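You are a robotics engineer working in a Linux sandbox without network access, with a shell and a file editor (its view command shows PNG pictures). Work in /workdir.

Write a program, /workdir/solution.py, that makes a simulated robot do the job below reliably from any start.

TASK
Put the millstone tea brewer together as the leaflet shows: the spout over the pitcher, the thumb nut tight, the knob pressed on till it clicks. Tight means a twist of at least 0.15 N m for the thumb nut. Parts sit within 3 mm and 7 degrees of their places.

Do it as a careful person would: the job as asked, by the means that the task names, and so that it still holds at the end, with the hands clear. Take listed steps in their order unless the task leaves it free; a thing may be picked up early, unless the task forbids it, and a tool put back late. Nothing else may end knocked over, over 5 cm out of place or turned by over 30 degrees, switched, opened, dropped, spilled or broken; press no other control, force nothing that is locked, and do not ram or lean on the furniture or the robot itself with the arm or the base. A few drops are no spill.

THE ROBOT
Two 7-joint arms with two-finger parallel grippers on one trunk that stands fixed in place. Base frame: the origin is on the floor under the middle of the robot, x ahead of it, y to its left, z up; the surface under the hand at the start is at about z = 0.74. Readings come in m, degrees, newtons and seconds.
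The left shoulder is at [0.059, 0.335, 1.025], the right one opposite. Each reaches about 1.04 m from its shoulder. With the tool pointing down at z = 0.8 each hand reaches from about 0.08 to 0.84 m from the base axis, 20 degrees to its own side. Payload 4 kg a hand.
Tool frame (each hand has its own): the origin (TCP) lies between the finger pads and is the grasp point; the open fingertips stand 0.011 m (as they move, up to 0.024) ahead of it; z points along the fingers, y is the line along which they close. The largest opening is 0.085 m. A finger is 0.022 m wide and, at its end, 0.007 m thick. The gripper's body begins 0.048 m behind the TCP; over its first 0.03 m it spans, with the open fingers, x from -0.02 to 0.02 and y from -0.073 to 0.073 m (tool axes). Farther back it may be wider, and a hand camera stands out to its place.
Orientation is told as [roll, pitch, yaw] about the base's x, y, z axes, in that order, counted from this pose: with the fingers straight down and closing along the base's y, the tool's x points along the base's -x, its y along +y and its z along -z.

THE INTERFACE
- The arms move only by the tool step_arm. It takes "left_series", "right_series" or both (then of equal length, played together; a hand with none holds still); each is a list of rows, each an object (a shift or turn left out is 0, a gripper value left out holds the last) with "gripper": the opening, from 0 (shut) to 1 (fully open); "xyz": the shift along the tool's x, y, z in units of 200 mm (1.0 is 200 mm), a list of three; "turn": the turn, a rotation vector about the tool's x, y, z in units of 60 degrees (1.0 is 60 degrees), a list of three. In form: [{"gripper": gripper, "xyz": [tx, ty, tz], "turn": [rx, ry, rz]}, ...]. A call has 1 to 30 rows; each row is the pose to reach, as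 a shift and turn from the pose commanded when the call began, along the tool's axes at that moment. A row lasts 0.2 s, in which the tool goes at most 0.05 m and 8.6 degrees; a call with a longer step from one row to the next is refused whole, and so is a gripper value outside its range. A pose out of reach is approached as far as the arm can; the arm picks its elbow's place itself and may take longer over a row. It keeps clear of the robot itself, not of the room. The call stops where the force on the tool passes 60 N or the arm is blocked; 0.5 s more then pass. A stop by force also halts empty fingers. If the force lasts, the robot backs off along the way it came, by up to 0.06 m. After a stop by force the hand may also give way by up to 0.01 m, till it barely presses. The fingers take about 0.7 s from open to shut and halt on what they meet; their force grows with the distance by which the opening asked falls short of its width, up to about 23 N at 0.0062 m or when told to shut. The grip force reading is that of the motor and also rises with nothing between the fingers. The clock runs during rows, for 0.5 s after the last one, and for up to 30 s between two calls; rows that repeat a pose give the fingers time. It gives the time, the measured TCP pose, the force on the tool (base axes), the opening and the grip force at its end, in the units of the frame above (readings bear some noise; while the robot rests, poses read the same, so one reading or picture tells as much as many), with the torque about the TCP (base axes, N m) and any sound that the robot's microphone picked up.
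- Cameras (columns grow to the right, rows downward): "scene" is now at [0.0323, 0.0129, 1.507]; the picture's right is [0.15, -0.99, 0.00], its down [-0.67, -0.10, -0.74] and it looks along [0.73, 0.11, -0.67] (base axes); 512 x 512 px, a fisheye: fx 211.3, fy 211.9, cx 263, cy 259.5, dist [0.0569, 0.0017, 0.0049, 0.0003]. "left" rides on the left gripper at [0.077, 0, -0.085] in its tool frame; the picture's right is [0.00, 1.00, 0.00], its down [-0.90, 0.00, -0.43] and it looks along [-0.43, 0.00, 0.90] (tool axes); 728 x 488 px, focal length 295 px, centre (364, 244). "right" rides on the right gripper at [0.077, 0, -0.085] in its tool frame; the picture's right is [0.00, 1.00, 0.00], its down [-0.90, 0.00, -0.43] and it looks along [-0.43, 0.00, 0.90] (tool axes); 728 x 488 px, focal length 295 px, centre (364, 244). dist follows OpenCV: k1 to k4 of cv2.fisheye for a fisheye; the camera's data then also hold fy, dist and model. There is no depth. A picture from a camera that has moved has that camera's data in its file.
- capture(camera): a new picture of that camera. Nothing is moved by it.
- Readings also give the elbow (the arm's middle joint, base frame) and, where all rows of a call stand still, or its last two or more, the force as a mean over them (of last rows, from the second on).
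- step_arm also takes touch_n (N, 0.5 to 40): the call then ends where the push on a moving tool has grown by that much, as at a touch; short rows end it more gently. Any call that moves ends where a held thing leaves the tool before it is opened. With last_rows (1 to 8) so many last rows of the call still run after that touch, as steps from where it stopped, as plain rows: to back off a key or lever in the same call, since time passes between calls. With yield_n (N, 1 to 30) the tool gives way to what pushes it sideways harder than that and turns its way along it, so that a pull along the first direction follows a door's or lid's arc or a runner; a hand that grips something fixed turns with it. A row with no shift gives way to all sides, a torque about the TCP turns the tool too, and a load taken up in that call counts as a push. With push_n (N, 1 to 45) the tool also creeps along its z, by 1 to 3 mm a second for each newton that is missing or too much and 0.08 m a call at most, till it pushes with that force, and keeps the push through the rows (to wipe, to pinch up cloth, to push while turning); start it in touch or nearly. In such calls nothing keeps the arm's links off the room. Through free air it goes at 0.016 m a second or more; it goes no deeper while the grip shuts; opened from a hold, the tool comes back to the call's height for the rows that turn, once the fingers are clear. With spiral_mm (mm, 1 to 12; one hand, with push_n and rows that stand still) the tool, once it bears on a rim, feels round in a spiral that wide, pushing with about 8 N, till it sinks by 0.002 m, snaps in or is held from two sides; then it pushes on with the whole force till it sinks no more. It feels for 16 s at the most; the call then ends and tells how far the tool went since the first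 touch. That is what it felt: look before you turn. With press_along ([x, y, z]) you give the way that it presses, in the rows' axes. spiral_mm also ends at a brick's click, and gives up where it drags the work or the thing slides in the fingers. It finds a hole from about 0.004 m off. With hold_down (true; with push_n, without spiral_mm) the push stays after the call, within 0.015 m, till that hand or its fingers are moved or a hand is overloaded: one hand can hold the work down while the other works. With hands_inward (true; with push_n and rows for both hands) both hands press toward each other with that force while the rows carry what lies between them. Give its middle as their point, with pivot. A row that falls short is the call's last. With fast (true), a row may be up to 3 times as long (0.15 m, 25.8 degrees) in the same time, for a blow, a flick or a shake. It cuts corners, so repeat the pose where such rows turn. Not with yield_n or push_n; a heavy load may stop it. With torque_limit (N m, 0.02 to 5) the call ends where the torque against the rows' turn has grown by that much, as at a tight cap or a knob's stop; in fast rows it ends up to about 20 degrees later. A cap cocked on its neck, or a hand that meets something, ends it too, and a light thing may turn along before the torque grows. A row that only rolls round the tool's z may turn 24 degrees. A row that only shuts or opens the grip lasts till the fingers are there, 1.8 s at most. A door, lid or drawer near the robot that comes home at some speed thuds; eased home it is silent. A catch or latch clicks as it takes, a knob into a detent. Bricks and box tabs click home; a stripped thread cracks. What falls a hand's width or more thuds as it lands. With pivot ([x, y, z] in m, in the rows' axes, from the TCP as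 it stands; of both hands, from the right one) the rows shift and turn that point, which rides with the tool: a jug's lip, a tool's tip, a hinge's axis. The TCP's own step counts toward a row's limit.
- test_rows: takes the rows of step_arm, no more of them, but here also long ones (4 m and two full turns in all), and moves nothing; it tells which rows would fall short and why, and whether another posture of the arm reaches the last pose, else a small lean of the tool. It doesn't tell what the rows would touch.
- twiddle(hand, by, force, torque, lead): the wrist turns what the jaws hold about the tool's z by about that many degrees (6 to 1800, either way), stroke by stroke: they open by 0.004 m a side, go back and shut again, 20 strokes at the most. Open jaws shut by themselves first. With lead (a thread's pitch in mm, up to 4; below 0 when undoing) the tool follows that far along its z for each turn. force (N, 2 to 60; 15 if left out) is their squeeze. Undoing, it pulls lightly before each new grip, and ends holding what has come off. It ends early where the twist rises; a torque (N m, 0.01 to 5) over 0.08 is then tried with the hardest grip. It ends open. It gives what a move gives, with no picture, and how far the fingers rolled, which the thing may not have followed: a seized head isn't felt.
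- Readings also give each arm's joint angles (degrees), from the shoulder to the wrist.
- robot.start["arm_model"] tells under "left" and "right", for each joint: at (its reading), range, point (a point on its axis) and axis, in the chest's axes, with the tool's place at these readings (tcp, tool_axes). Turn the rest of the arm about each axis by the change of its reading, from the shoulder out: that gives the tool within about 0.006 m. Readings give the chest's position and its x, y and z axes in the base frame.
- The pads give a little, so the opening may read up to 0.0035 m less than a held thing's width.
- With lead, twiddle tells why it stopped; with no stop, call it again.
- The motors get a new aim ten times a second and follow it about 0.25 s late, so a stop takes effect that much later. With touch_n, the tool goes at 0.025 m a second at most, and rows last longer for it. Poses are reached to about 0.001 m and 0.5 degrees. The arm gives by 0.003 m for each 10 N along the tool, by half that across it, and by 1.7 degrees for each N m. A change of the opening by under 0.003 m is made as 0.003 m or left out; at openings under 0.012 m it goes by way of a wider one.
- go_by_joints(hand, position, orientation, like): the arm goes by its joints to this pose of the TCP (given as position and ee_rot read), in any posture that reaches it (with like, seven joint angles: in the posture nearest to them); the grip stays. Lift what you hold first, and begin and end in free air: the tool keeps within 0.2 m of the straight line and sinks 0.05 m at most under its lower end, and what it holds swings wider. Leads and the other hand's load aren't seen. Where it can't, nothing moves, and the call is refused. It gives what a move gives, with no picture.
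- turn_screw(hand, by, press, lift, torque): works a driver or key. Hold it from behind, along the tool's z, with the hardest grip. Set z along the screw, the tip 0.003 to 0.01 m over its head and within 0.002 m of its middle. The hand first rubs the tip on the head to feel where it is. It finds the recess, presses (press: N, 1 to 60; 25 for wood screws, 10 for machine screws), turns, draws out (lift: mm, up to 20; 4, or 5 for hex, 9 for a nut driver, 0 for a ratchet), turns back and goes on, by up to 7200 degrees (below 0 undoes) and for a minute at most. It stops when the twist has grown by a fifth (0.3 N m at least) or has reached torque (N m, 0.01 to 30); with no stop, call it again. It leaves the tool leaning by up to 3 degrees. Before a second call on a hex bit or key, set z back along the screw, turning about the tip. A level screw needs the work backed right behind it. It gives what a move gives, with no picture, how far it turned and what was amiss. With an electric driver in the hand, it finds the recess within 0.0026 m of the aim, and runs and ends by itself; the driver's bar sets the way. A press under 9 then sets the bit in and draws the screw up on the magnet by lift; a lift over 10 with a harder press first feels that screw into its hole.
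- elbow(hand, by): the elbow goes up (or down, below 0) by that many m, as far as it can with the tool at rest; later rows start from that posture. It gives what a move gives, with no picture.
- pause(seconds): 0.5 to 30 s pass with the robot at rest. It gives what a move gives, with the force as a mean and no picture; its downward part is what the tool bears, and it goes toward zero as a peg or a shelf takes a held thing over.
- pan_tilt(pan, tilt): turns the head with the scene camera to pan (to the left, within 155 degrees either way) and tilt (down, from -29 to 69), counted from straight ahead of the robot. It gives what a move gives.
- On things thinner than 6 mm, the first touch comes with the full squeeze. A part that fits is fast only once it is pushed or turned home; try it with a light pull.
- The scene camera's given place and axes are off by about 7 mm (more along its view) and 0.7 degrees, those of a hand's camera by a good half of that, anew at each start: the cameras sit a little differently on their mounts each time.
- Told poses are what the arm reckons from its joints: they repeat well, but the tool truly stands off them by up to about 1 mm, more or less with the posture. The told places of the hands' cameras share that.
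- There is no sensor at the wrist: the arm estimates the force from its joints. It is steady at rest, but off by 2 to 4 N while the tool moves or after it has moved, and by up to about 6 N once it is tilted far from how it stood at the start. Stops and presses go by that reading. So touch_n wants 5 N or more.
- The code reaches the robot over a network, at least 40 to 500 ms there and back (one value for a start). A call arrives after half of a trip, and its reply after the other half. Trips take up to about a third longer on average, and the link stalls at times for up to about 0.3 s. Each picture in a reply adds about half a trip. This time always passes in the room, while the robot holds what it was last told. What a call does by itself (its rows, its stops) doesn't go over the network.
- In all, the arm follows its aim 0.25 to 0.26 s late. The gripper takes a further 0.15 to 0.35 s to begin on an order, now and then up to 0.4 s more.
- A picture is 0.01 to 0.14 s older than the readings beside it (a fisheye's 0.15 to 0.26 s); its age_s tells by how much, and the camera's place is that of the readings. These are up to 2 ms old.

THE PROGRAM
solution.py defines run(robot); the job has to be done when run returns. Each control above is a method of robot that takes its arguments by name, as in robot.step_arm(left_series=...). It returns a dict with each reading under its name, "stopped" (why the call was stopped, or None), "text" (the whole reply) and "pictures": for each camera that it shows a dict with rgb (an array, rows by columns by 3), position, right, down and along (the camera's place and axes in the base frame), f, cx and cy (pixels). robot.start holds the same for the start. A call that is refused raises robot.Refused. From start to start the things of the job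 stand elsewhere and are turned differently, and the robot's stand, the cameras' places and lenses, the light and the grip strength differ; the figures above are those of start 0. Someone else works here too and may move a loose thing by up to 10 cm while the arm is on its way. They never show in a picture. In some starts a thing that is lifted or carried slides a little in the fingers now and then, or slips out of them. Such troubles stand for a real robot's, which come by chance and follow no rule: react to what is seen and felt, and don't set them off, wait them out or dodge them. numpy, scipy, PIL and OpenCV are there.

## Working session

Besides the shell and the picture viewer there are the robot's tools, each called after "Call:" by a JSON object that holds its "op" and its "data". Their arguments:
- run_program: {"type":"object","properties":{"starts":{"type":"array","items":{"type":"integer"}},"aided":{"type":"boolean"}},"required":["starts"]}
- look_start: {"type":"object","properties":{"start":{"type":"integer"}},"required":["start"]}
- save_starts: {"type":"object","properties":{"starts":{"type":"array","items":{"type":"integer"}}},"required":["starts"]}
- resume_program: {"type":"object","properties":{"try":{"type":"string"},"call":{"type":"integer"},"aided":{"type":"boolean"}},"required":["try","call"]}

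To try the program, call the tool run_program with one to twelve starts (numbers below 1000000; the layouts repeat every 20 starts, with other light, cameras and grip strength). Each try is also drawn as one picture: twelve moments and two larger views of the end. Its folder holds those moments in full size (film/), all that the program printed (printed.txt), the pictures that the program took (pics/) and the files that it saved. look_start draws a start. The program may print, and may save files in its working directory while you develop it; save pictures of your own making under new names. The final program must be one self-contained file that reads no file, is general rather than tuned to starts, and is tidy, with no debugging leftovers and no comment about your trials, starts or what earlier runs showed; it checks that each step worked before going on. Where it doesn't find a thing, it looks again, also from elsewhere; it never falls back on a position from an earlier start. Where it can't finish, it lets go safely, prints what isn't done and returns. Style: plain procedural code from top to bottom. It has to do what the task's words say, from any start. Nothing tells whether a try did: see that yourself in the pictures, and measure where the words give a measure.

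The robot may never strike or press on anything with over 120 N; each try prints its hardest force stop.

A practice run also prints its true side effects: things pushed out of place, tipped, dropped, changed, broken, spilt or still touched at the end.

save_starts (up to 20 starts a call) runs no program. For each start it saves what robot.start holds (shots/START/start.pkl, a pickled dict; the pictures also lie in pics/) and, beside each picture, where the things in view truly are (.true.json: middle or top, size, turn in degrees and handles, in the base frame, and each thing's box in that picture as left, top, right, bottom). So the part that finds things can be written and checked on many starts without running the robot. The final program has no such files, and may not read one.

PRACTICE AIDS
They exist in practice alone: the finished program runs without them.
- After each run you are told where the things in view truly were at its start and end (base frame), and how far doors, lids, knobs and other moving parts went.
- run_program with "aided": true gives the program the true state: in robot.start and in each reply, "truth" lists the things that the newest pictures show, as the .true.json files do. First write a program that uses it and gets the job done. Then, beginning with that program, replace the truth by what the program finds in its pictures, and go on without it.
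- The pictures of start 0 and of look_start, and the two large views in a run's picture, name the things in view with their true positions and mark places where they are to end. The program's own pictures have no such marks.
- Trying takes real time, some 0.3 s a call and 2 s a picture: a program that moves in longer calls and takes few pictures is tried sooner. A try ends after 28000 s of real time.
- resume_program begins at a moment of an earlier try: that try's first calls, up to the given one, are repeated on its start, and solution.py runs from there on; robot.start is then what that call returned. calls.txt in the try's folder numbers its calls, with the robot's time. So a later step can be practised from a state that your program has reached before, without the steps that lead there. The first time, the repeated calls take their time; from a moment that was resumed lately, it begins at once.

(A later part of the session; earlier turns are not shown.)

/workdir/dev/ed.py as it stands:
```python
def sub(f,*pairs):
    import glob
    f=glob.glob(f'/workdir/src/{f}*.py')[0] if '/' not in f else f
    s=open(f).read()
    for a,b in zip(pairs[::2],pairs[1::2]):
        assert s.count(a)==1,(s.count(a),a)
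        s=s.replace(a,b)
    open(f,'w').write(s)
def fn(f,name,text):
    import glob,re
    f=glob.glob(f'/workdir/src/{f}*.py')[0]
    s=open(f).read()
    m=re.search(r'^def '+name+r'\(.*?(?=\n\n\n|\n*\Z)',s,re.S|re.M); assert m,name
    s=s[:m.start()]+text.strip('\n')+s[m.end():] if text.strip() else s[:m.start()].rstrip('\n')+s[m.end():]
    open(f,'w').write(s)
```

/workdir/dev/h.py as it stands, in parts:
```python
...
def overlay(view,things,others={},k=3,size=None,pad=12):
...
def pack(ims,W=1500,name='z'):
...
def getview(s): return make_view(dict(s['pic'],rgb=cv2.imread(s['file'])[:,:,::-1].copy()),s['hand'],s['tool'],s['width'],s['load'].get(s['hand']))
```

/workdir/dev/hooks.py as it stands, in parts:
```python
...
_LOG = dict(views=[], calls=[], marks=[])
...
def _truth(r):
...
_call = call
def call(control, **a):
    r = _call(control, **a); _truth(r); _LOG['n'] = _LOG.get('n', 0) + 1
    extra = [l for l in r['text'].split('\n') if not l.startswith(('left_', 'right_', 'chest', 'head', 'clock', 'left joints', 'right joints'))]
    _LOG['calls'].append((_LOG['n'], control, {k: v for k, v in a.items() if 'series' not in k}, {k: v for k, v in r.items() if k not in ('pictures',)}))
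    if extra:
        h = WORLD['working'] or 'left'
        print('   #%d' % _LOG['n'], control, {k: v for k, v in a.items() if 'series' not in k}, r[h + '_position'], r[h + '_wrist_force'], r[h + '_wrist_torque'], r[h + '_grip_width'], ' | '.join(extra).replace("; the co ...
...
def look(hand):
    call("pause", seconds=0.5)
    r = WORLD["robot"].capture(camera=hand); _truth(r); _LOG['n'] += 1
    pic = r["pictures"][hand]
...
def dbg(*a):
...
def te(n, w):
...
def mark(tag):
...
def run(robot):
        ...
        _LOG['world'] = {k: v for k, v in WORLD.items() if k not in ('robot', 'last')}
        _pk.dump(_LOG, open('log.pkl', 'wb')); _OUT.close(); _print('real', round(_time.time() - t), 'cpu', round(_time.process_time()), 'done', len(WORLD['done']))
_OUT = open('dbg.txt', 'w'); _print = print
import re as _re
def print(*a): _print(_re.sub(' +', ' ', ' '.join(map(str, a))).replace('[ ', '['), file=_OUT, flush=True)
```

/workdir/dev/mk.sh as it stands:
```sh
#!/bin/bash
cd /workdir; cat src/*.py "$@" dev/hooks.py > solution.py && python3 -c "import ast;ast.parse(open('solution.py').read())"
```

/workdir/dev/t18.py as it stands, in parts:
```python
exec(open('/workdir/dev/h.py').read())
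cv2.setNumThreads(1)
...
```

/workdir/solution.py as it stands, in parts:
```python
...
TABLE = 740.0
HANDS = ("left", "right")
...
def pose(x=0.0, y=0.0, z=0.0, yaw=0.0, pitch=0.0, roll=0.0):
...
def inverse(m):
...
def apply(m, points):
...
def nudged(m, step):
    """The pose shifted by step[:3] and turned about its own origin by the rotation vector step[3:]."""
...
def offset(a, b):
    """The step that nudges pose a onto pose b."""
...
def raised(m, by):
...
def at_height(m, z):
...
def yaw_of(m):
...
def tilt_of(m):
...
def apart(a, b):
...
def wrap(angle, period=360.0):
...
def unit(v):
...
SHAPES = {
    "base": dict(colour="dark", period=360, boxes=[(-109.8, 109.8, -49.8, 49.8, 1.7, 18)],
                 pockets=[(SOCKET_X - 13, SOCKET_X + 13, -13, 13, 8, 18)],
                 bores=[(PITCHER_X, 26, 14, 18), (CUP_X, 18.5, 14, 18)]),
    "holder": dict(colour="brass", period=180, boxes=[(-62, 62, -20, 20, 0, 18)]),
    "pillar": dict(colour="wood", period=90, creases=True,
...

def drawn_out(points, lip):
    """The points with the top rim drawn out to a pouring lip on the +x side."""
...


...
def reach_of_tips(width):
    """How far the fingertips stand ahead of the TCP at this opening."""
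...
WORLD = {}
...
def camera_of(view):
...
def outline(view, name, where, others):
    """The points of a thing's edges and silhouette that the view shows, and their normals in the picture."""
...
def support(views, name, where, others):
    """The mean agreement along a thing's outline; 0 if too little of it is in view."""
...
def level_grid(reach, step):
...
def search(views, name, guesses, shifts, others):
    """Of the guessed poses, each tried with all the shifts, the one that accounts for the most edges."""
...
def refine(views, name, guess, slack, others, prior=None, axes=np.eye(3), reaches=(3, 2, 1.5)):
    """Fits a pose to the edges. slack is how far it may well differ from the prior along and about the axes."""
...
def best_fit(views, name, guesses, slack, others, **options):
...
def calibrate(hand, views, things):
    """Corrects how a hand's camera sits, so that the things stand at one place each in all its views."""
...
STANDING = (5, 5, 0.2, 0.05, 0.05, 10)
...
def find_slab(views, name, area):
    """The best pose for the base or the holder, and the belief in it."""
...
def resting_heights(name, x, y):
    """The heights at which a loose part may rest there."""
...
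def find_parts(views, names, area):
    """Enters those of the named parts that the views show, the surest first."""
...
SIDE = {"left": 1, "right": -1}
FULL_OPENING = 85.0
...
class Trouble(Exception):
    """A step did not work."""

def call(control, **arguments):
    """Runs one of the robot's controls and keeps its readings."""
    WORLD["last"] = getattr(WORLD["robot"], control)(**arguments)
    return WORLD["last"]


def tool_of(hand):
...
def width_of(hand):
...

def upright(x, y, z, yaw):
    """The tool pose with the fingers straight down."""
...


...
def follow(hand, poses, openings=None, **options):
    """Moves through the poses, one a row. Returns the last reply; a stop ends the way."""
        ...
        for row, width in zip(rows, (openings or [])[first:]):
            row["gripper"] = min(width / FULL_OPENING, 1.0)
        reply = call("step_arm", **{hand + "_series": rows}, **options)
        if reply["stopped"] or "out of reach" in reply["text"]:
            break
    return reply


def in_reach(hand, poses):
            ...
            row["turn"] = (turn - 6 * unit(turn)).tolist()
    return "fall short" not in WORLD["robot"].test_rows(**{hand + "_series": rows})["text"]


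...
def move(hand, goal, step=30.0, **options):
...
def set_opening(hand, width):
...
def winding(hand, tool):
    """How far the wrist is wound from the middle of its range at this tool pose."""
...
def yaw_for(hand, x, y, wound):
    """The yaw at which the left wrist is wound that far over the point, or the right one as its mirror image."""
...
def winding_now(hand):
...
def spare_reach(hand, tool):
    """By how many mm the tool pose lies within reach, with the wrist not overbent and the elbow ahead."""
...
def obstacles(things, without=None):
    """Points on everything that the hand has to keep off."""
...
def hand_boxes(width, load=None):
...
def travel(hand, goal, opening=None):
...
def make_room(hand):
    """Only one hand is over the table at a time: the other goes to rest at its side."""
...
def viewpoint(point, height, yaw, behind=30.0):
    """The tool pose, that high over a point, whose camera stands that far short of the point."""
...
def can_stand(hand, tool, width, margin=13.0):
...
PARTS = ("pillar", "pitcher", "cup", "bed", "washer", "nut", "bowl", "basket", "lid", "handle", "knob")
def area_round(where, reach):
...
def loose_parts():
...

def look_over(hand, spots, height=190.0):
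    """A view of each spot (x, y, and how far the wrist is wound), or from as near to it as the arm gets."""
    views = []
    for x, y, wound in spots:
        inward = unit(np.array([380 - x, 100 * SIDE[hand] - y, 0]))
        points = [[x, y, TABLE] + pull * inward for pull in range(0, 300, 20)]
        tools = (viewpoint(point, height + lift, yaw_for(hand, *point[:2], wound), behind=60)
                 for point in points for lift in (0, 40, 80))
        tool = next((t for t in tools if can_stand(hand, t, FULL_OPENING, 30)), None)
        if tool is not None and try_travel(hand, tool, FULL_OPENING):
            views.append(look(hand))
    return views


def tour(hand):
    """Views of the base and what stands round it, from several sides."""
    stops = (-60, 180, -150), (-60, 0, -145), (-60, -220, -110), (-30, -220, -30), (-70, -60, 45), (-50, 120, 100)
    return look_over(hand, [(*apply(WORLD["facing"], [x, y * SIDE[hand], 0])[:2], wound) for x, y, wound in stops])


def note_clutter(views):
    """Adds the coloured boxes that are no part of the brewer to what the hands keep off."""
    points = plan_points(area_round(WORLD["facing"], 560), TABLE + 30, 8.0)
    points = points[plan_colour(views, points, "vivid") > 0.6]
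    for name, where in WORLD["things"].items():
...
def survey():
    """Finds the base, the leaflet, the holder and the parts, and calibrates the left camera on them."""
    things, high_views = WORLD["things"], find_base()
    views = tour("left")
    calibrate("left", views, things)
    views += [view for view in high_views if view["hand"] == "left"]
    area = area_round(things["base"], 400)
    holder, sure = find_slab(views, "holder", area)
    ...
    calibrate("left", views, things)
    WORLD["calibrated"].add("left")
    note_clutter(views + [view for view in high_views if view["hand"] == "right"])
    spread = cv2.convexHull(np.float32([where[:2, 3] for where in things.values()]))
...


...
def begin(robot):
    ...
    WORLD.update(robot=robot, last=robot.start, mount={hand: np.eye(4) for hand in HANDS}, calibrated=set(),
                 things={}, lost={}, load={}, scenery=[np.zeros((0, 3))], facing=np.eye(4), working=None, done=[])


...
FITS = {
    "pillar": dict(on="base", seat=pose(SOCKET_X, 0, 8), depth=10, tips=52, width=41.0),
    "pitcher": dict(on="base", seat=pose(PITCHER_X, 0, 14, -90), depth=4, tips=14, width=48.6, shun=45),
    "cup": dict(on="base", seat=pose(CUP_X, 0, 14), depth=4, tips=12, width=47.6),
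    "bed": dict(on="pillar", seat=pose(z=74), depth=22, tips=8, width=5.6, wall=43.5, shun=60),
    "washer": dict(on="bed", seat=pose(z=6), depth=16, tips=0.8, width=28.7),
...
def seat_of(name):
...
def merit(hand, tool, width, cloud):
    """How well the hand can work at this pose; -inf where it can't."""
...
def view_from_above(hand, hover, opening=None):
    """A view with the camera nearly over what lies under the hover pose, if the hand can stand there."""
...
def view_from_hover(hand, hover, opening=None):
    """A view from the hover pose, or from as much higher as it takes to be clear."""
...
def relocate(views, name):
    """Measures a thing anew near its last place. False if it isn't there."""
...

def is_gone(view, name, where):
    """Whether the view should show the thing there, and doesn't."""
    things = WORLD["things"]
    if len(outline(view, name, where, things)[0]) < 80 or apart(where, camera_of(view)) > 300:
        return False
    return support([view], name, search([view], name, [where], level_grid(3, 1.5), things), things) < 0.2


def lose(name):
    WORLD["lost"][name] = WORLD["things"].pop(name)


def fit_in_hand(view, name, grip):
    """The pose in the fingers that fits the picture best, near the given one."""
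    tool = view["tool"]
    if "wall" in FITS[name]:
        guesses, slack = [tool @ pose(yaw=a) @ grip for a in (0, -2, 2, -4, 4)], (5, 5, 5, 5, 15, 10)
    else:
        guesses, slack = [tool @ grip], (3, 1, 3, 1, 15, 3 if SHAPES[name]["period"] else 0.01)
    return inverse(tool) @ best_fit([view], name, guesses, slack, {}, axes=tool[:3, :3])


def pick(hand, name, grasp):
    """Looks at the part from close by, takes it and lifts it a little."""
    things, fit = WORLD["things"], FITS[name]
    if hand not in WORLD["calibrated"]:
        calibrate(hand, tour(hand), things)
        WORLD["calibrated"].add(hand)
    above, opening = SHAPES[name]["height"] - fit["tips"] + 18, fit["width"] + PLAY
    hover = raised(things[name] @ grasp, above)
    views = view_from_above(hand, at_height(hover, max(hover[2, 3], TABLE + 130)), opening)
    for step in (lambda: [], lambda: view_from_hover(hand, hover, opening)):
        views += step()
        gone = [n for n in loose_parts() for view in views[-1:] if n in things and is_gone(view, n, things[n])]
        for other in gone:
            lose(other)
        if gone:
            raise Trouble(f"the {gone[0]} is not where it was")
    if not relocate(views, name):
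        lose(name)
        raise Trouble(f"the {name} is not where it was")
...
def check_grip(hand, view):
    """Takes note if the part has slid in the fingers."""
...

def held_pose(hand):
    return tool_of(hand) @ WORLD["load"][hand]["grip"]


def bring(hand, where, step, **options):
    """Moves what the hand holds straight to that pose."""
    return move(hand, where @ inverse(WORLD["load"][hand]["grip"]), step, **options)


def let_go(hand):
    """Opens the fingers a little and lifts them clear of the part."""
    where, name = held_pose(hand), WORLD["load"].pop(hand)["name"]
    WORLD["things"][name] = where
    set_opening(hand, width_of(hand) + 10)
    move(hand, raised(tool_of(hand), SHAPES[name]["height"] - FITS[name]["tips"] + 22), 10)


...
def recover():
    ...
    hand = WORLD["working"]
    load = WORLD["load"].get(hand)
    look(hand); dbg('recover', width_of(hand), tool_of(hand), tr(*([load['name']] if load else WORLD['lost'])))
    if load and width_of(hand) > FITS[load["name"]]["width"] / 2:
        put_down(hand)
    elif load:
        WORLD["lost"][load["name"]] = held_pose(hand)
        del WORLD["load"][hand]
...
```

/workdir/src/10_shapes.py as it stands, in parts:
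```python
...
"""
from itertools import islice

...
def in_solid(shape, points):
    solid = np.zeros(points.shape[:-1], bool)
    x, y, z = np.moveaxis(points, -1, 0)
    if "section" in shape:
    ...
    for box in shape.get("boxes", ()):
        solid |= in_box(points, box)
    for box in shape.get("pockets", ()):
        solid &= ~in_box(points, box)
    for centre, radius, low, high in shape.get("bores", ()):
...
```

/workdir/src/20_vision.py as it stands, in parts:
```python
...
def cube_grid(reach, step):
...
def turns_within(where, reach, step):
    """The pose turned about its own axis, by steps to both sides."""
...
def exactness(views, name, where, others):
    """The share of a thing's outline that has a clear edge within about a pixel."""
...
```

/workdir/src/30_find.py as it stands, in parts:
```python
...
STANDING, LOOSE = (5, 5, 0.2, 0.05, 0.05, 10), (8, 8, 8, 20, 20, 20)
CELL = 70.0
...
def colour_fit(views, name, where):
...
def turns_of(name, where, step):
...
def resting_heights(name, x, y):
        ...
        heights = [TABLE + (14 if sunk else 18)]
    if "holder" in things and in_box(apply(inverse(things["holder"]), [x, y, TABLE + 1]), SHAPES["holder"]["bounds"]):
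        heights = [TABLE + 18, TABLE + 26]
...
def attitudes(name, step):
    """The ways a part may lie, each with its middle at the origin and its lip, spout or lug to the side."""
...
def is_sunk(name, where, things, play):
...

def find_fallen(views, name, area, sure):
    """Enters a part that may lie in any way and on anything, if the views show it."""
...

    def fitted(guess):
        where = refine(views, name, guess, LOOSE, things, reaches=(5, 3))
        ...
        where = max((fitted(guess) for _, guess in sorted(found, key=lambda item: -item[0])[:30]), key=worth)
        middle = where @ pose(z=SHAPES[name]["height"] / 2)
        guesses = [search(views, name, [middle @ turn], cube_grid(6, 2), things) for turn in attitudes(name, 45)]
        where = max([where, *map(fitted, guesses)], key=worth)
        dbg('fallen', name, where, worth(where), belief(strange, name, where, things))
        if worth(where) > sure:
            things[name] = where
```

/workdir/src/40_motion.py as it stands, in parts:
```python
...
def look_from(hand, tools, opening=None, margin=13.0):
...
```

```bash
cd /workdir && cat > src/70_place.py <<'E'


# ---------------------------------------------------------------- placing parts

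def bring(hand, where, step, **options):
    """Moves what the hand holds straight to that pose."""
    return move(hand, where @ inverse(WORLD["load"][hand]["grip"]), step, **options)


def draw_back(hand, name):
    """Opens the fingers a little and lifts them clear of the part."""
    set_opening(hand, max(width_of(hand), FITS[name]["width"] + 10))
    move(hand, backed(tool_of(hand), depth_of_grasp(tool_of(hand), name) + 22), 10)


def let_go(hand, where):
    name = WORLD["load"].pop(hand)["name"]
    WORLD["things"][name] = where
    draw_back(hand, name)


def free_place(hand):
    """A pose on the table for the held part, near by, with room round it now and later."""
    load, here = WORLD["load"][hand], held_pose(hand)
    name = load["name"]
    cloud = np.vstack([obstacles(WORLD["things"]), obstacles_at_turn_of(name)])
    low, rest = cloud[cloud[:, 2] < TABLE + 200, :2], footing(name, tool_of(hand), load["grip"])
    if rest is None:
        raise Trouble(f"the {name} can't be set down as it is held")

    def appeal(spot):
        room = np.linalg.norm(low - spot[:2], axis=1).min() - SHAPES[name]["radius"]
        spare = min(spare_reach(h, upright(*spot[:2], TABLE + z, 0)) for h in HANDS for z in (30, 130))
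        return min(room, 45) + 3 * min(room, 12) + min(spare, 20) / 4 - np.linalg.norm(spot[:2] - here[:2, 3]) / 25

    def worth(place):
        tool = place @ inverse(load["grip"])
        swing = abs(winding(hand, tool) - winding_now(hand))
        return merit(hand, raised(tool, 3), width_of(hand) + 10, cloud) + appeal(place[:3, 3]) / 2 - swing / 30

    spots = sorted(WORLD["spots"], key=appeal, reverse=True)[:40]
    place = max((pose(*spot[:2], yaw=yaw) @ rest for spot in spots for yaw in range(0, 360, 30)), key=worth)
    if worth(place) == -np.inf:
        raise Trouble(f"there is no room to set the {name} down")
    return place


def put_down(hand):
    """Sets the held part on a free spot of the table."""
    load, place = WORLD["load"][hand], free_place(hand)
    travel(hand, raised(place, 20) @ inverse(load["grip"]))
    check_grip(hand, look(hand))
    bring(hand, raised(place, 8), 8)
    bring(hand, raised(place, -1), 2, touch_n=6)
    let_go(hand, place)
    if tilt_of(place) > 6:
        lose(load["name"], fallen=True)


def aim(hand, name, turn):
    """Carries the part over its seat, measures both and lines it up just above. Returns the seat."""
    fit, load = FITS[name], WORLD["load"][hand]
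    hover = raised(seat_of(name) @ turn @ inverse(load["grip"]), fit["depth"] + 25)
    views = view_from_above(hand, hover) + view_from_hover(hand, hover)
    check_grip(hand, views[-1])
    if not relocate(views, fit["on"]):
        WORLD["base moved"] = True
        raise Trouble(f"the {fit['on']} is not where it was")
    seat = seat_of(name) @ turn
    for gap in (10, 6, 3):
        bring(hand, raised(seat, fit["depth"] + gap), 8)
    return seat


def insert(hand, name, turn):
    """Lowers the part into its seat, feeling for it if it rests on the rim, and lets it go."""
    for _ in range(3):
        rest = raised(aim(hand, name, turn), FITS[name].get("proud", 0))
        bring(hand, raised(rest, -1), 3, touch_n=6)
        dbg('down', offset(rest, held_pose(hand)))
        if offset(rest, held_pose(hand))[2] > 1.5:
            follow(hand, [tool_of(hand)] * 3, push_n=7, spiral_mm=2.5)
            dbg('spiral', offset(rest, held_pose(hand)))
        check_grip(hand, look(hand))
        if offset(rest, held_pose(hand))[2] < 2.0:
            return let_go(hand, rest)
        move(hand, raised(tool_of(hand), FITS[name]["depth"] + 10), 5)
    raise Trouble(f"the {name} does not go into its seat")


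def screw_down(hand, grasp):
    """Runs the nut down the stud and tightens it to well over the twist asked for, twice."""
    reach_for(hand, "nut", grasp)
    home, stops = seat_of("nut") @ grasp, 0
    for torque in [0.3] * 6 + [0.22] * 3:
        stopped = call("twiddle", hand=hand, by=700, force=20, torque=torque, lead=1.0)["stopped"] or ""
        stops = stops + 1 if "twist" in stopped else 0
        dbg('twiddle', offset(home, tool_of(hand)), stopped)
        if stops == 2 or "nothing" in stopped:
            break
        move(hand, upright(*home[:2, 3], max(tool_of(hand)[2, 3], home[2, 3]), yaw_of(tool_of(hand))))
    draw_back(hand, "nut")
    if stops < 2:
        raise Trouble("the nut does not come tight")


def press_home(hand, grasp):
    """Presses on the knob's top with the shut fingertips till it clicks."""
    where = WORLD["things"]["knob"]
    touching = upright(*apply(where, [0, 0, SHAPES["knob"]["height"] + reach_of_tips(0)]), yaw_of(where @ grasp))
    travel(hand, raised(touching, 20), 0)
    for force in (24, 32, 40):
        move(hand, raised(touching, 4), 8)
        heard = move(hand, raised(touching, -4 - 0.35 * force), 1.2, touch_n=force)["text"]
        heard += move(hand, raised(tool_of(hand), 30), 5)["text"]
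        if "snap" in heard or "click" in heard:
            return
    raise Trouble("the knob did not click")


def misfit(views, name):
    """How a part truly sits, as a step from its seat; None if it isn't seen there."""
    things, period, seat = WORLD["things"], SHAPES[name]["period"], seat_of(name)
    turned = yaw_of(things[name]) - yaw_of(seat)
    seat = seat @ pose(yaw=turned - wrap(turned, period) if period else turned)
    heights = {3, 6, FITS[name]["depth"], FITS[name].get("proud", 0)}
    guesses = turns_within(seat, 12.5 * bool(period), 2.5) + [raised(seat, z) for z in heights]
    found = best_fit(views, name, guesses, (5, 5, 3, 3, 3, 5 if period else 0.01), things, reaches=(4, 2.5, 1.5))
    dbg('inspect', name, offset(seat, found), support(views, name, found, things), te(name, found))
    return (seat, offset(seat, found)) if support(views, name, found, things) > 0.4 else (seat, None)


def is_seated(miss, proud=0.0):
    return (miss is not None and np.hypot(*miss[:2]) < 2.7 and -2 < miss[2] < proud + 2
            and np.hypot(*miss[3:5]) < 4.5 and abs(miss[5]) < 5)


def inspect(hand, name, proud=0.0):
    """Looks whether a part that was let go sits in its seat, and notes its pose."""
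    things = WORLD["things"]
    views = [look(hand)] + view_from_above(hand, tool_of(hand))
    seat, miss = misfit(views, name)
    if not is_seated(miss, proud):
        views = look_round(hand, seat, 110)
        seat, miss = misfit(views, name)
    if miss is None:
        lose(name, fallen=True)
        raise Trouble(f"the {name} is not in its seat")
    if not is_seated(miss, proud):
        things[name] = nudged(seat, miss)
        raise Trouble(f"the {name} does not sit right")
    things[name] = nudged(seat, [*miss[:2], np.clip(miss[2], 0, proud), 0, 0, miss[5]])
    relocate(views, name)


# ---------------------------------------------------------------- the job

def set_aside(name):
    """Moves a part to a free spot and rights it as far as one grasp allows. False if no hand can take it."""
    choice = plan_moving(name)
    if choice:
        pick(choice[0], name, choice[1])
        put_down(choice[0])
    return bool(choice)


def advance(name):
    """Brings a part to its seat, or at least to where that can be done from."""
    things, proud = WORLD["things"], FITS[name].get("proud", 0)
    find_what_moved(name)
    for other in loose_parts():
        if other != name and other in things and other not in WORLD["set aside"] and is_in_the_way(other):
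            WORLD["set aside"].add(other)
            set_aside(other)
            find_what_moved(name)
    choice = plan_mounting(name) if tilt_of(things[name]) < 6 else None
    if choice is None:
        if not set_aside(name):
            lose(name, fallen=True)
            raise Trouble(f"no hand can take the {name} from where it is")
        return
    hand, grasp, turn = choice
    if not (proud and is_seated(np.r_[offset(seat_of(name), things[name])[:3], 0, 0, 0], proud)):
        pick(hand, name, grasp)
        insert(hand, name, turn)
        inspect(hand, name, proud)
    if name == "nut":
        screw_down(hand, grasp)
    if name == "knob":
        press_home(hand, grasp)
    if proud:
        inspect(hand, name)
    WORLD["done"].append(name)


def lower_and_open(hand):
    """Lowers whatever is between the fingers till it rests on something, opens them and lifts them clear."""
    tool, width, cloud = tool_of(hand), max(width_of(hand), 0), obstacles(WORLD["things"])
    load = WORLD["load"].get(hand)
    if load:
        note_fall(hand)
    if WORLD["shut"][hand] and width > 2:
        steps = (raised(tool, -z) for z in range(4, 200, 4))
        way = list(takewhile(lambda m: can_stand(hand, m, hand_boxes(width), cloud, 2), steps))
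        follow(hand, [tool] + way, touch_n=6)
    if WORLD["shut"][hand]:
        set_opening(hand, width + 12)
    move(hand, at_height(tool_of(hand), max(tool[2, 3] + 30, TABLE + 130)), 10)


def recover():
    """After a step that went wrong: sets down what the hand still holds, and lifts it clear."""
    hand = WORLD["working"]
    if hand in WORLD["load"]:
        try:
            return put_down(hand)
        except Trouble as trouble:
            print(trouble)
    lower_and_open(hand)


def mount(name):
    """Keeps at a part till it is in its seat."""
    WORLD.update({"failed": [], "set aside": set()})
    for _ in range(9):
        try:
            advance(name)
        except Trouble as trouble:
            print(f"{trouble}; trying again")
            recover()
        if name in WORLD["done"]:
            return
    raise Stuck(f"the {name} could not be placed")


def shifted_parts():
    """Looks round the finished brewer and tells which of the parts in sight no longer sit right."""
    hand = WORLD["working"]
    views = look_round(hand, WORLD["things"]["bed"] @ pose(x=40), 170)
    return [name for name in ("cup", "pitcher", "bed", "bowl", "lid", "handle", "knob")
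            if not is_seated(misfit(views, name)[1])]


def run(robot):
    begin(robot)
    try:
        survey()
        for name in PARTS:
            mark(name)
            mount(name)
        for name in shifted_parts():
            WORLD["done"].remove(name)
            if name in ("cup", "handle"):
                lose(name, fallen=True)
                mount(name)
    except (Trouble, Stuck) as trouble:
        print(f"Stopped: {trouble}")
    try:
        if WORLD["working"] in WORLD["load"]:
            lower_and_open(WORLD["working"])
        make_room(None)
    except Trouble as trouble:
        print(trouble)
    undone = [name for name in PARTS if name not in WORLD["done"]]
    print("Not done: " + ", ".join(undone) if undone else "The brewer is put together.")
E
cat > /tmp/e.py <<'E'
import sys; sys.path.insert(0,'/workdir/dev')
from ed import *
sub('10','import islice','import islice, product, takewhile','''def drawn_out(''','''def middle_of(name, where):
    return where @ pose(z=SHAPES[name]["height"] / 2)


def drawn_out(''')
sub('30','''        middle = where @ pose(z=SHAPES[name]["height"] / 2)
        guesses = [search(views, name, [middle @ turn], cube_grid(6, 2), things) for turn in attitudes(name, 45)]
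''','''        guesses = [search(views, name, [middle_of(name, where) @ turn], cube_grid(6, 2), things)
                   for turn in attitudes(name, 45)]
''','''        if worth(where) > sure:
            things[name] = where''','''        if worth(where) > sure:
            things[name] = settled(name, where)''',
'''def find_fallen(''','''def settled(name, where):
    """The pose near by in which the part rests on a level surface, if there is one; else the pose as it is."""
    middle, hinge = middle_of(name, where), unit(np.cross([0, 0, 1], where[:3, 2]))
    tilts = np.round(tilt_of(where)) - tilt_of(where) + np.arange(-7, 7.1, 0.5)
    poses = [nudged(middle, np.r_[0, 0, 0, tilt * hinge]) @ inverse(middle) @ where for tilt in tilts]
    feet = [apply(m, SHAPES[name]["hull"])[:, 2].min() for m in poses]
    best = np.argmax(feet)
    for level in TABLE, *resting_heights(name, *middle[:2, 3]):
        if 0 < best < len(tilts) - 1 and abs(feet[best] - level) < 2.2:
            return raised(poses[best], level - feet[best])
    return where


def find_fallen(''')
sub('40','''def call(control, **arguments):
    """Runs one of the robot's controls and keeps its readings."""
    WORLD["last"] = getattr(WORLD["robot"], control)(**arguments)
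    return WORLD["last"]
''','''class Stuck(Exception):
    """The job can't be finished."""


def call(control, **arguments):
    """Runs one of the robot's controls and keeps its readings."""
    try:
        reply = getattr(WORLD["robot"], control)(**arguments)
    except WORLD["robot"].Refused as refusal:
        raise Trouble(f"{control} was refused: {refusal}") from refusal
    if "left_position" in reply:
        WORLD["last"] = reply
    return reply
''','WORLD["robot"].capture(camera=hand)','call("capture", camera=hand)','WORLD["robot"].test_rows(**','call("test_rows", **',
'''def upright(''','''def held_pose(hand):
    return tool_of(hand) @ WORLD["load"][hand]["grip"]


def lose(name, fallen=False):
    """Notes that a part has to be looked for, and whether it may have tumbled."""
    WORLD["lost"][name] = WORLD["things"].pop(name), fallen


def note_fall(hand):
    name = WORLD["load"][hand]["name"]
    WORLD["lost"][name] = held_pose(hand), True
    del WORLD["load"][hand]


def upright(''',
'''        if reply["stopped"] or "out of reach" in reply["text"]:
''','''        load = WORLD["load"].get(hand)
        if load and ("left the tool" in reply["text"] or width_of(hand) < 0.7 * load["width"]):
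            note_fall(hand)
            raise Trouble(f"the {load['name']} slipped from the fingers")
        if reply["stopped"] or "out of reach" in reply["text"]:
''','''            row["gripper"] = min(width / FULL_OPENING, 1.0)
''','''            row["gripper"], WORLD["shut"][hand] = min(width / FULL_OPENING, 1.0), width == 0
''')
fn('50','look_over','''
def look_over(hand, spots, height=190.0):
    """A view of each spot (a point, and how far the wrist is wound), or from as near to it as the arm gets."""
    views = []
    for spot, wound in spots:
        inward = unit(np.array([380 - spot[0], 100 * SIDE[hand] - spot[1], 0]))
        points = [spot + pull * inward for pull in range(0, 300, 20)]
        tools = (viewpoint(point, height + lift, yaw_for(hand, *point[:2], wound), behind=60)
                 for point in points for lift in (0, 40, 80))
        views += look_from(hand, tools, FULL_OPENING, 25)
    return views


def look_round(hand, where, height):
    """Views of one place from four sides, beginning with the nearer end of the wrist's range."""
    windings = (-140, -55, 30, 115)[::1 if winding_now(hand) * SIDE[hand] < 0 else -1]
    return look_over(hand, [(where[:3, 3], wound) for wound in windings], height)
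''')
fn('50','tour','''
def tour(hand):
    """Views of the base and what stands round it, from several sides. A camera's first tour calibrates it."""
    stops = (-60, 180, -150), (-60, 0, -145), (-60, -220, -110), (-30, -220, -30), (-70, -60, 45), (-50, 120, 100)
    views = look_over(hand, [(apply(WORLD["facing"], [x, y * SIDE[hand], 0]), wound) for x, y, wound in stops])
    if hand not in WORLD["calibrated"]:
        calibrate(hand, views, WORLD["things"])
        WORLD["calibrated"].add(hand)
    return views
''')
sub('50','''    views = tour("left")
    calibrate("left", views, things)
    views += [view for view in high_views if view["hand"] == "left"]
''','''    views = tour("left") + [view for view in high_views if view["hand"] == "left"]
''','''    WORLD["calibrated"].add("left")
''','''    missing = [name for name in PARTS if name not in things]
    if missing:
        find_parts(views + tour("right"), missing, area_round(things["base"], 480))
''')
fn('50','seek','''
def is_gone(view, name, where):
    """Whether the view should show the thing there, and doesn't."""
    things = WORLD["things"]
    if len(outline(view, name, where, things)[0]) < 80 or apart(where, camera_of(view)) > 300:
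        return False
    return support([view], name, search([view], name, [where], level_grid(3, 1.5), things), things) < 0.2


def note_changes(views):
    """Loses the loose parts that most of the views miss, and tells which."""
    things = WORLD["things"]
    gone = [name for name in loose_parts()
            if name in things and sum(is_gone(view, name, things[name]) for view in views) > len(views) / 3]
    for name in gone:
        lose(name)
    return gone


def expect_no_change(views):
    gone = note_changes(views)
    if gone:
        raise Trouble(f"the {gone[0]} is not where it was")


def seek(name):
    """Looks for a part round its last place, then over the whole table, with one hand and then the other."""
    things, views = WORLD["things"], []
    was, fallen = WORLD["lost"].pop(name, (WORLD["facing"], False))
    near, far = sorted(HANDS, key=lambda hand: hand != WORLD["working"])
    for hand, everywhere in (near, False), (near, True), (far, True):
        views += tour(hand) if everywhere else look_round(hand, at_height(was, TABLE), 215)
        area = area_round(things["base"], 450) if everywhere else area_round(was, 174)
        note_changes(views)
        find_parts(views, [name], area)
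        if name in things and not fallen:
            return
        if name in things and confirm(hand, name):
            return
        find_fallen(views, name, area, 0.25)
        if name in things and confirm(hand, name):
            return


def confirm(hand, name):
    """Looks from close by how a part lies that may have tumbled. False if it isn't there after all."""
    middle = middle_of(name, WORLD["things"][name])
    find_fallen(look_round(hand, middle, 115), name, area_round(middle, CELL / 2 - 1), 0.36)
    return name in WORLD["things"]


def follow_base():
    """Finds the base anew, and with it the parts that are mounted on it."""
    things, views = WORLD["things"], tour(WORLD["working"])
    found, _ = find_slab(views, "base", area_round(things["base"], 280))
    found = found @ pose(yaw=180 * (abs(wrap(yaw_of(found) - yaw_of(things["base"]))) > 90))
    found = refine(views, "base", found, STANDING, {}, reaches=(6, 4, 2, 1.5))
    moved = {name: found @ inverse(things["base"]) @ things[name] for name in ["base"] + WORLD["done"]}
    if support(views, "base", found, moved) > 0.45:
        things.update(moved)
    note_changes(views)


def find_what_moved(needed):
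    if WORLD.pop("base moved", False):
        follow_base()
    if needed not in WORLD["things"]:
        seek(needed)
    for name in list(WORLD["lost"]):
        seek(name)
    if needed not in WORLD["things"]:
        raise Stuck(f"the {needed} is nowhere in sight")
''')
sub('50','working=None, done=[])','working=None, done=[],\n                 shut=dict.fromkeys(HANDS, False))')
sub('/workdir/dev/hooks.py','''    r = _call(control, **a); _truth(r); _LOG['n'] = _LOG.get('n', 0) + 1
''','''    r = _call(control, **a); _truth(r); _LOG['n'] = _LOG.get('n', 0) + 1
    if control == 'test_rows':
        if 'short' in r['text']: print('   #%d' % _LOG['n'], 'TEST', r['text'][:150])
        return r
''',"'done', len(WORLD['done']))","'done', len(WORLD['done']), _last[0])","def print(*a): ","_last = ['']\ndef print(*a): _last[0] = a[0][:60] if isinstance(a[0], str) else ''; ")
E
python3 /tmp/e.py; dev/mk.sh; python3 -m pyflakes solution.py 2>&1 | head; sleep 420; cat /tmp/a.txt /tmp/b.txt | sed 's/fallen [a-z]* \[[^]]*\]//' | grep -v nohup | tr '\n' ' ' | sed 's/\(bel [0-9.]* [0-9]*\|MISSING [0-9]*\)/\1\n/g'
```

```text
python3.13: No module named pyflakes
29  0.45 0.28 29 bed err [-0.36  1.72  9.05] tilt 14 175 bel 0.62 241
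 52  0.4 0.47 52 pitcher err [ 0.29  0.73 -0.11] tilt 180 179 bel 0.71 86
 54  0.45 0.33 54 bowl err [-0.43 -1.55  0.24] tilt 5 7 bel 0.69 189
 55  0.53 0.27 55 basket err [ 0.58 -0.14  0.66] tilt 78 78 bel 0.55 49
 59  0.6 0.35 59 bowl err [0.29 0.08 0.11] tilt 19 19 bel 0.78 143
 65  0.39 0.27 65 bowl err [-0.35  0.25 -0.37] tilt 90 89 bel 0.54 168
 69  0.23 0.24 69 pitcher MISSING 134
 
```

```bash
cd /workdir && pkill -f t18.py; cat > /tmp/t.py <<'E'
exec(open('/workdir/dev/h.py').read())
C=pickle.load(open('drops.pkl','rb')); ims=[]
for i in (29,52):
    c=C[i]; n=c['name']; th=dict(c['things'])
    WORLD.update(mount=c['mount'],things=th)
    V=[getview(v) for v in c['views']]; T=c['t']; b=SHAPES[n]['bounds']
    G=[pose(*1000*np.array(T['centre']),a,T['tilt'])@pose(yaw=T['yaw']-a)@pose(*-(b[0::2]+b[1::2])/2) for a in range(0,360,15)]
    w=best_fit(V,n,G,(2,2,2,4,4,10),th)
    print(i,c['d'],n,tilt_of(w),[round(exactness([v],n,w,th),2) for v in V],colour_fit(V,n,w),apply(w,SHAPES[n]['hull'])[:,2].min(),[o for o in th if is_sunk(n,w,{o:th[o]},3)])
    ims+=[overlay(v,{n:w},th,size=300) for v in V]
    import cProfile
    if i==29:
        cProfile.run("for k in range(100): outline(V[1],n,w,None)",'/tmp/p'); import pstats; pstats.Stats('/tmp/p').sort_stats('tottime').print_stats(4)
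pack(ims)
E
python3 /tmp/t.py | grep -v '^$' | cut -c1-200
```

```text
29 runs/017_start2 bed 12.521437269854719 [np.float64(0.61), np.float64(0.64), np.float64(0.68)] 0.92398816 740.7084801280158 []
Thu Dec 24 06:21:29 2026    /tmp/p
         40403 function calls in 0.762 seconds
   Ordered by: internal time
   List reduced from 101 to 4 due to restriction <4>
   ncalls  tottime  percall  cumtime  percall filename:lineno(function)
     1300    0.306    0.000    0.306    0.000 {method 'reduce' of 'numpy.ufunc' objects}
      600    0.204    0.000    0.500    0.001 /workdir/src/10_shapes.py:120(in_box)
      100    0.064    0.001    0.580    0.006 /workdir/src/10_shapes.py:124(in_solid)
      100    0.049    0.000    0.668    0.007 /workdir/src/20_vision.py:78(behind_thing)
52 runs/017_start4 pitcher 179.3483827029359 [np.float64(0.4), np.float64(0.31), np.float64(0.4)] 0.93941313 739.4039795743084 []
```

View /workdir/pics/z.png

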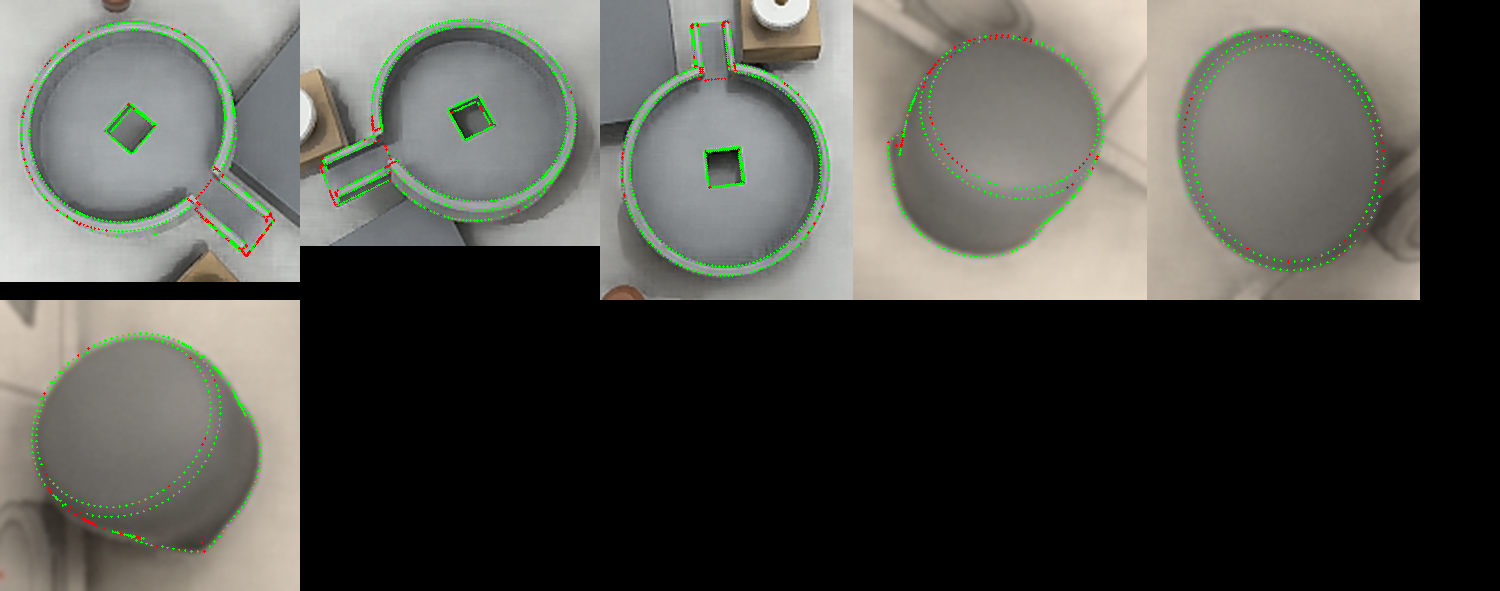

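```bash
cd /workdir && cat > /tmp/e.py <<'E'
import sys; sys.path.insert(0,'/workdir/dev')
from ed import *
fn('10','in_box','''
def in_box(x, y, z, box):
    return (x >= box[0]) & (x <= box[1]) & (y >= box[2]) & (y <= box[3]) & (z >= box[4]) & (z <= box[5])
''')
sub('10','x, y, z = np.moveaxis(points, -1, 0)','x, y, z = np.ascontiguousarray(np.moveaxis(points, -1, 0), np.float32)','solid |= in_box(points, box)','solid |= in_box(x, y, z, box)','solid &= ~in_box(points, box)','solid &= ~in_box(x, y, z, box)')
sub('30','''    if "holder" in things and in_box(apply(inverse(things["holder"]), [x, y, TABLE + 1]), SHAPES["holder"]["bounds"]):''','''    if "holder" in things and in_box(*apply(inverse(things["holder"]), [x, y, TABLE + 1]), SHAPES["holder"]["bounds"]):''')
s=open('/workdir/src/30_find.py').read()
i=s.index('    def fitted(guess):'); j=s.index("        dbg('fallen'")
s=s[:i]+'''    def best_of(guesses):
        fits = sorted((refine(views, name, guess, LOOSE, things, reaches=(5, 3)) for guess in guesses), key=worth)
        spun = [search(views, name, turns_of(name, fit, 4), np.zeros((1, 3)), things, 0.2) for fit in fits[-6:]]
        return max((refine(views, name, guess, LOOSE, things) for guess in spun), key=worth)

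    if found:
        where = best_of(guess for _, guess in sorted(found, key=lambda item: -item[0])[:30])
        height = SHAPES[name]["height"]
        flipped = [where @ pose(z=z, pitch=180) for z in np.arange(height - 21, height + 22, 3)]
        turned = [search(views, name, [middle_of(name, where) @ turn], cube_grid(4, 2), things)
                  for turn in attitudes(name, 45)]
        where = best_of([where] + flipped + turned)
'''+s[j:]
open('/workdir/src/30_find.py','w').write(s)
sub('50','CELL / 2 - 1), 0.36)','CELL / 2 - 1), 0.3)')
E
python3 /tmp/e.py; dev/mk.sh; export OMP_NUM_THREADS=1 OPENBLAS_NUM_THREADS=1; nohup python3 dev/t18.py za 29 52 54 56 0 4 5 8 10 14 15 17 19 20 24 25 27 > /tmp/a.txt 2>&1 &  nohup python3 dev/t18.py zb 55 59 65 69 28 32 34 41 43 44 47 49 50 63 70 > /tmp/b.txt 2>&1 &
```

```text
(no output)
```

Call:
{"op": "run_program", "data": {"starts": [12], "aided": true}}

```text
start 12: the program ran to its end; ended at 1158 s after 649 calls; force stops 0; side effects: none; picture: runs/018_start12/film.png
truly, at the start (base frame, m): brewer base middle [0.443, -0.018, 0.749], turned -88.0 degrees; brewer pillar middle [0.451, 0.192, 0.788], turned -145.0 degrees; brewer pitcher middle [0.552, 0.128, 0.764], turned 178.0 degrees; brewer cup middle [0.564, -0.149, 0.754], turned 100.0 degrees; spouted mill bed middle [0.322, 0.221, 0.75], turned -51.0 degrees; nylon washer middle [0.33, 0.048, 0.768], turned 103.0 degrees; millstone bowl middle [0.438, -0.219, 0.771], turned 41.0 degrees; crank handle middle [0.278, -0.075, 0.766], turned -10.0 degrees; infuser basket middle [0.333, -0.278, 0.758], turned -87.0 degrees; millstone lid middle [0.308, -0.135, 0.752], turned 163.0 degrees; thumb nut middle [0.408, 0.02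, 0.764], turned -59.0 degrees; lid knob middle [0.485, 0.137, 0.75], turned -5.0 degrees; brewer leaflet middle [0.676, -0.001, 0.886], turned -89.0 degrees; parts holder middle [0.34, 0.007, 0.757], turned -77.0 degrees; oolong packet middle [0.435, -0.42, 0.757], turned -86.0 degrees; boxed caddy middle [0.535, -0.42, 0.76], turned -86.0 degrees
truly, at the end (base frame, m): brewer base middle [0.443, -0.018, 0.749], turned -88.0 degrees; brewer pitcher middle [0.444, -0.034, 0.778], turned -179.0 degrees; brewer cup middle [0.446, -0.098, 0.768], turned 126.0 degrees; spouted mill bed middle [0.453, 0.047, 0.832], turned 5.0 degrees; millstone bowl middle [0.429, 0.045, 0.859], turned -175.0 degrees; crank handle middle [0.397, 0.042, 0.894], turned 10.0 degrees; millstone lid middle [0.44, 0.045, 0.904], turned -173.0 degrees; lid knob middle [0.44, 0.045, 0.918], turned -132.0 degrees; shipping carton left bottom flap middle [0.355, -0.595, 0.748], turned to 0.0 degrees (shut 90.0, open 0.0); shipping carton front bottom flap middle [0.351, -0.625, 0.742], turned to 0.0 degrees (shut 90.0, open 0.0); shipping carton back bottom flap middle [0.351, -0.765, 0.751], turned to 0.0 degrees (shut 90.0, open 0.0); shipping carton left wall middle [0.435, -0.595, 0.748], turned to 2.0 degrees (shut 90.0, open 0.0); shipping carton back wall middle [0.435, -0.765, 0.751], turned to 178.0 degrees (shut 90.0, open 0.0); shipping carton left top flap middle [0.515, -0.595, 0.748], turned to 0.0 degrees (shut 90.0, open 0.0); shipping carton front top flap middle [0.519, -0.625, 0.742], turned to 0.0 degrees (shut 90.0, open 0.0); boxed cup pair middle [0.335, -0.42, 0.759], turned -90.0 degrees
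truly, parts that move: shipping carton left bottom flap turns from 90 (shut) to 0 (open) degrees: 0 at the start, 0 to 0 on the way, 0 at the end; shipping carton front bottom flap turns from 90 (shut) to 0 (open) degrees: 0 at the start, 0 to 0 on the way, 0 at the end; shipping carton back bottom flap turns from 90 (shut) to 0 (open) degrees: 0 at the start, 0 to 0 on the way, 0 at the end; shipping carton left wall turns from 90 (shut) to 0 (open) degrees: 2 at the start, 2 to 2 on the way, 2 at the end; shipping carton back wall turns from 90 (shut) to 0 (open) degrees: 178 at the start, 178 to 178 on the way, 178 at the end; shipping carton left top flap turns from 90 (shut) to 0 (open) degrees: 0 at the start, 0 to 0 on the way, 0 at the end; shipping carton front top flap turns from 90 (shut) to 0 (open) degrees: 0 at the start, 0 to 0 on the way, 0 at the end
real 1098 cpu 95 done 10 Not done: pitcher
```

```bash
cd /workdir && grep "MARK\|inspect\|again\|TEST\|SLIDE\|v[0-9]* twiddle\|spiral \[" runs/018_start12/dbg.txt | cut -c1-170;  cat /tmp/a.txt /tmp/b.txt | sed 's/fallen [a-z]* \[[^]]*\]//' | grep -v nohup | tr '\n' ' ' | sed 's/\(bel [0-9.]* [0-9]*\|MISSING [0-9]*\)/\1\n/g' | sed 's/^ *[0-9]* *//'
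```

```text
#40 v8 MARK pillar 54.0
#124 v24 inspect pillar [0.3 -0.2 0.6 -0.1 0. 1.2] 0.66 TE [-0.3 0.2 -0.6] t0 y0
#124 v24 MARK pitcher 214.6
#161 v32 inspect pitcher [0.2 0. 1.1 0.9 -0.2 -5.3] 0.64 TE [0.2 0.9 -1.1] t0 y4
#177 v36 inspect pitcher [0.5 0.3 -1. 0.4 -0.5 0.7] 0.68 TE [0.1 0.5 1. ] t0 y-2
#177 v36 MARK cup 289.1
the cup is not where it was; trying again
#241 v50 inspect cup [0.2 0.2 1.1 0.2 0.2 -0. ] 0.9 TE [-0.1 0.2 -1.1] t0 y-0
#241 v50 MARK bed 383.3
#278 v58 inspect bed [0.3 -0. 0.7 0.2 -0.3 0.2] 0.8 TE [-0.2 0.2 -0.8] t0 y0
#278 v58 MARK washer 433.5
#307 v64 SLIDE? [-4. 0.1 4. -0.1 2.5 0. ] 0.35 0.32
#315 v66 inspect washer [0.1 0.1 -0.4 -0.5 0.7 0. ] 0.83 TE [0.1 0.2 -0.2] t0 y-0
#315 v66 MARK nut 479.6
#352 v74 inspect nut [0.3 -0.3 6.7 0.5 0.1 -0. ] 0.83 TE [-0.1 -0.4 -1.7] t0 y-0
#364 v76 twiddle [0.2 0.6 4.8 -0.2 -0.4 -110.9] 
#366 v76 twiddle [-1.2 0.5 4.6 -0.2 -0.1 -90.7] 
#368 v76 twiddle [0.3 0. 4.3 0.2 0.8 -70.6] 
#370 v76 twiddle [0.2 0.4 4.6 -0.1 0.4 23.6] the twist at the wrist rose to the torque asked for
#372 v76 twiddle [0.1 -0.7 5. 0.1 0. 14.2] the twist at the wrist rose to the torque asked for
#380 v78 inspect nut [0.5 0.5 0.1 1.4 -0.8 -0. ] 0.86 TE [-0.3 -0.1 -1.1] t0 y0
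#380 v78 MARK bowl 755.8
#417 v86 inspect bowl [1.2 -0.8 1.1 -0.4 -0.6 -0.4] 0.79 TE [-0.4 -0.2 -0.9] t0 y0
#417 v86 MARK basket 811.8
#454 v94 inspect basket [1.6 -1.1 0.9 -0.6 -1.5 0. ] 0.73 TE [-0.6 -0.2 -1.4] t0 y0
#454 v94 MARK lid 864.8
#491 v102 inspect lid [0.5 -0.4 0.1 -0.4 -0.6 0. ] 0.72 TE [-0.2 -0. -0.1] t0 y0
#491 v102 MARK handle 914.8
#520 v108 SLIDE? [-1.6 0.2 -0.1 -0.1 -1. 0. ] 0.37 0.38
#528 v110 inspect handle [0.6 -1.1 0.3 -0.9 0.1 -0. ] 0.72 TE [0.2 0.1 -1.1] t0 y0
#528 v110 MARK knob 963.4
#565 v118 inspect knob [-0.5 -0.6 3.5 -0.7 0.7 0. ] 0.62 TE [-0. 0.6 -2.5] t0 y-0
#581 v122 inspect knob [0. -0.2 3.4 -1.3 0.1 -0. ] 0.7 TE [-0.4 0.1 -2.4] t0 y0
the knob does not sit right; trying again
#610 v127 spiral [-0. -1. 1.8 0. -0.1 -1.3]
#620 v130 inspect knob [-1.4 0. 1.4 -0.5 -1. 0. ] 0.63 TE [0.3 -0.2 -0.4] t0 y0
#631 v132 inspect knob [-0.7 -0. 1.1 -0.4 -1.3 -0. ] 0.57 TE [-0.3 -0.1 -1. ] t0 y0
#647 v136 inspect cup [-0.1 -0.1 0.9 -0.3 0.4 0. ] 0.86 TE [0.1 0.4 -0.9] t0 y-0
#647 v136 inspect pitcher [0.2 0.1 -0.3 0.9 -0.7 8.7] 0.63 TE [0.3 0.8 0.3] t0 y-10
#647 v136 inspect bed [0.2 -0.5 1.7 0.5 1.4 0.3] 0.7 TE [-0.4 0.7 -1.5] t0 y0
#647 v136 inspect bowl [1.1 -0.9 1.9 0. -1. -0.2] 0.64 TE [-0.1 0.2 -1.7] t0 y0
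#647 v136 inspect lid [-0.4 -0.3 0.4 0.1 -0.9 0. ] 0.75 TE [-0.2 0.1 -0.4] t0 y-0
#647 v136 inspect handle [1.1 -0.6 0.7 0.3 -0.1 -0. ] 0.66 TE [-0.2 0.1 -1.5] t0 y0
#647 v136 inspect knob [-0.7 0. 0.6 -0.3 -0.6 0. ] 0.73 TE [-0.5 -0.1 -0.6] t0 y-0
0.49 0.27 29 bed err [-0.94  1.98  7.53] tilt 14 175 bel 0.61 126
0.39 0.47 52 pitcher err [ 0.3   0.76 -0.  ] tilt 180 180 bel 0.71 91
0.6 0.36 54 bowl err [ 0.2  -0.04 -0.24] tilt 5 5 bel 0.78 110
0.69 0.29 56 bed err [0.16 0.2  0.09] tilt 16 15 bel 0.77 91
0.59 0.54 0 knob err [ 0.62  0.15 -0.59] tilt 86 78 bel 0.64 22
0.65 0.42 4 handle err [ 0.36  0.24 -0.01] tilt 89 88 bel 0.64 18
0.6 0.32 5 basket err [ 0.1  -0.41 -0.47] tilt 38 37 bel 0.72 41
0.54 0.33 8 pillar err [ 0.32 -0.16  0.01] tilt 90 90 bel 0.56 60
0.46 0.24 10 bowl err [ 0.28 -0.05 -0.2 ] tilt 90 90 bel 0.57 86
0.57 0.35 14 basket err [ 0.55 -0.44  0.69] tilt 68 68 bel 0.73 71
0.59 0.53 15 knob err [ 0.79  0.01 -0.56] tilt 126 128 bel 0.74 14
0.8 0.61 17 washer err [-0.32  0.23 -0.55] tilt 180 0 bel 0.89 40
0.51 0.31 19 bowl err [-0.32 -0.37 -0.07] tilt 90 90 bel 0.65 74
0.56 0.45 20 knob err [ 0.57  0.03 -0.83] tilt 86 89 bel 0.66 20
0.12 0.16 24 basket MISSING 62
0.58 0.29 25 bed err [-0.06 -0.19  0.03] tilt 19 18 bel 0.73 100
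0.51 0.3 27 lid err [ 0.35 -0.51  0.17] tilt 155 157 bel 0.62 49
0.52 0.27 55 basket err [ 0.62 -0.16 -0.79] tilt 78 78 bel 0.54 68
0.59 0.34 59 bowl err [0.29 0.08 0.08] tilt 19 19 bel 0.78 154
0.39 0.27 65 bowl err [-0.31  0.24 -0.08] tilt 90 90 bel 0.53 106
0.24 0.24 69 pitcher MISSING 77
0.59 0.42 28 pillar err [1.05 0.52 0.01] tilt 90 90 bel 0.65 58
0.46 0.45 32 pitcher err [ 1.    0.26 -0.  ] tilt 180 180 bel 0.70 63
0.63 0.69 34 nut err [ 0.67 -0.25 -0.2 ] tilt 180 180 bel 0.83 19
0.58 0.41 41 pillar err [0.42 0.87 0.23] tilt 106 105 bel 0.65 75
0.65 0.39 43 lid err [ 0.69  0.14 -0.29] tilt 162 162 bel 0.82 58
0.58 0.46 44 knob err [ 0.4   0.86 -1.35] tilt 86 82 bel 0.74 25
0.65 0.56 47 cup err [ 0.03  0.43 -0.86] tilt 18 19 bel 0.93 49
0.0 0.0 49 pillar MISSING 28
0.59 0.43 50 handle err [-0.18  1.03 -0.04] tilt 89 88 bel 0.63 21
0.46 0.47 63 knob err [-2.35 -0.07 -0.3 ] tilt 180 167 bel 0.60 34
0.58 0.56 70 cup err [ 0.89  0.2  -0.4 ] tilt 34 34 bel 0.86 67
```

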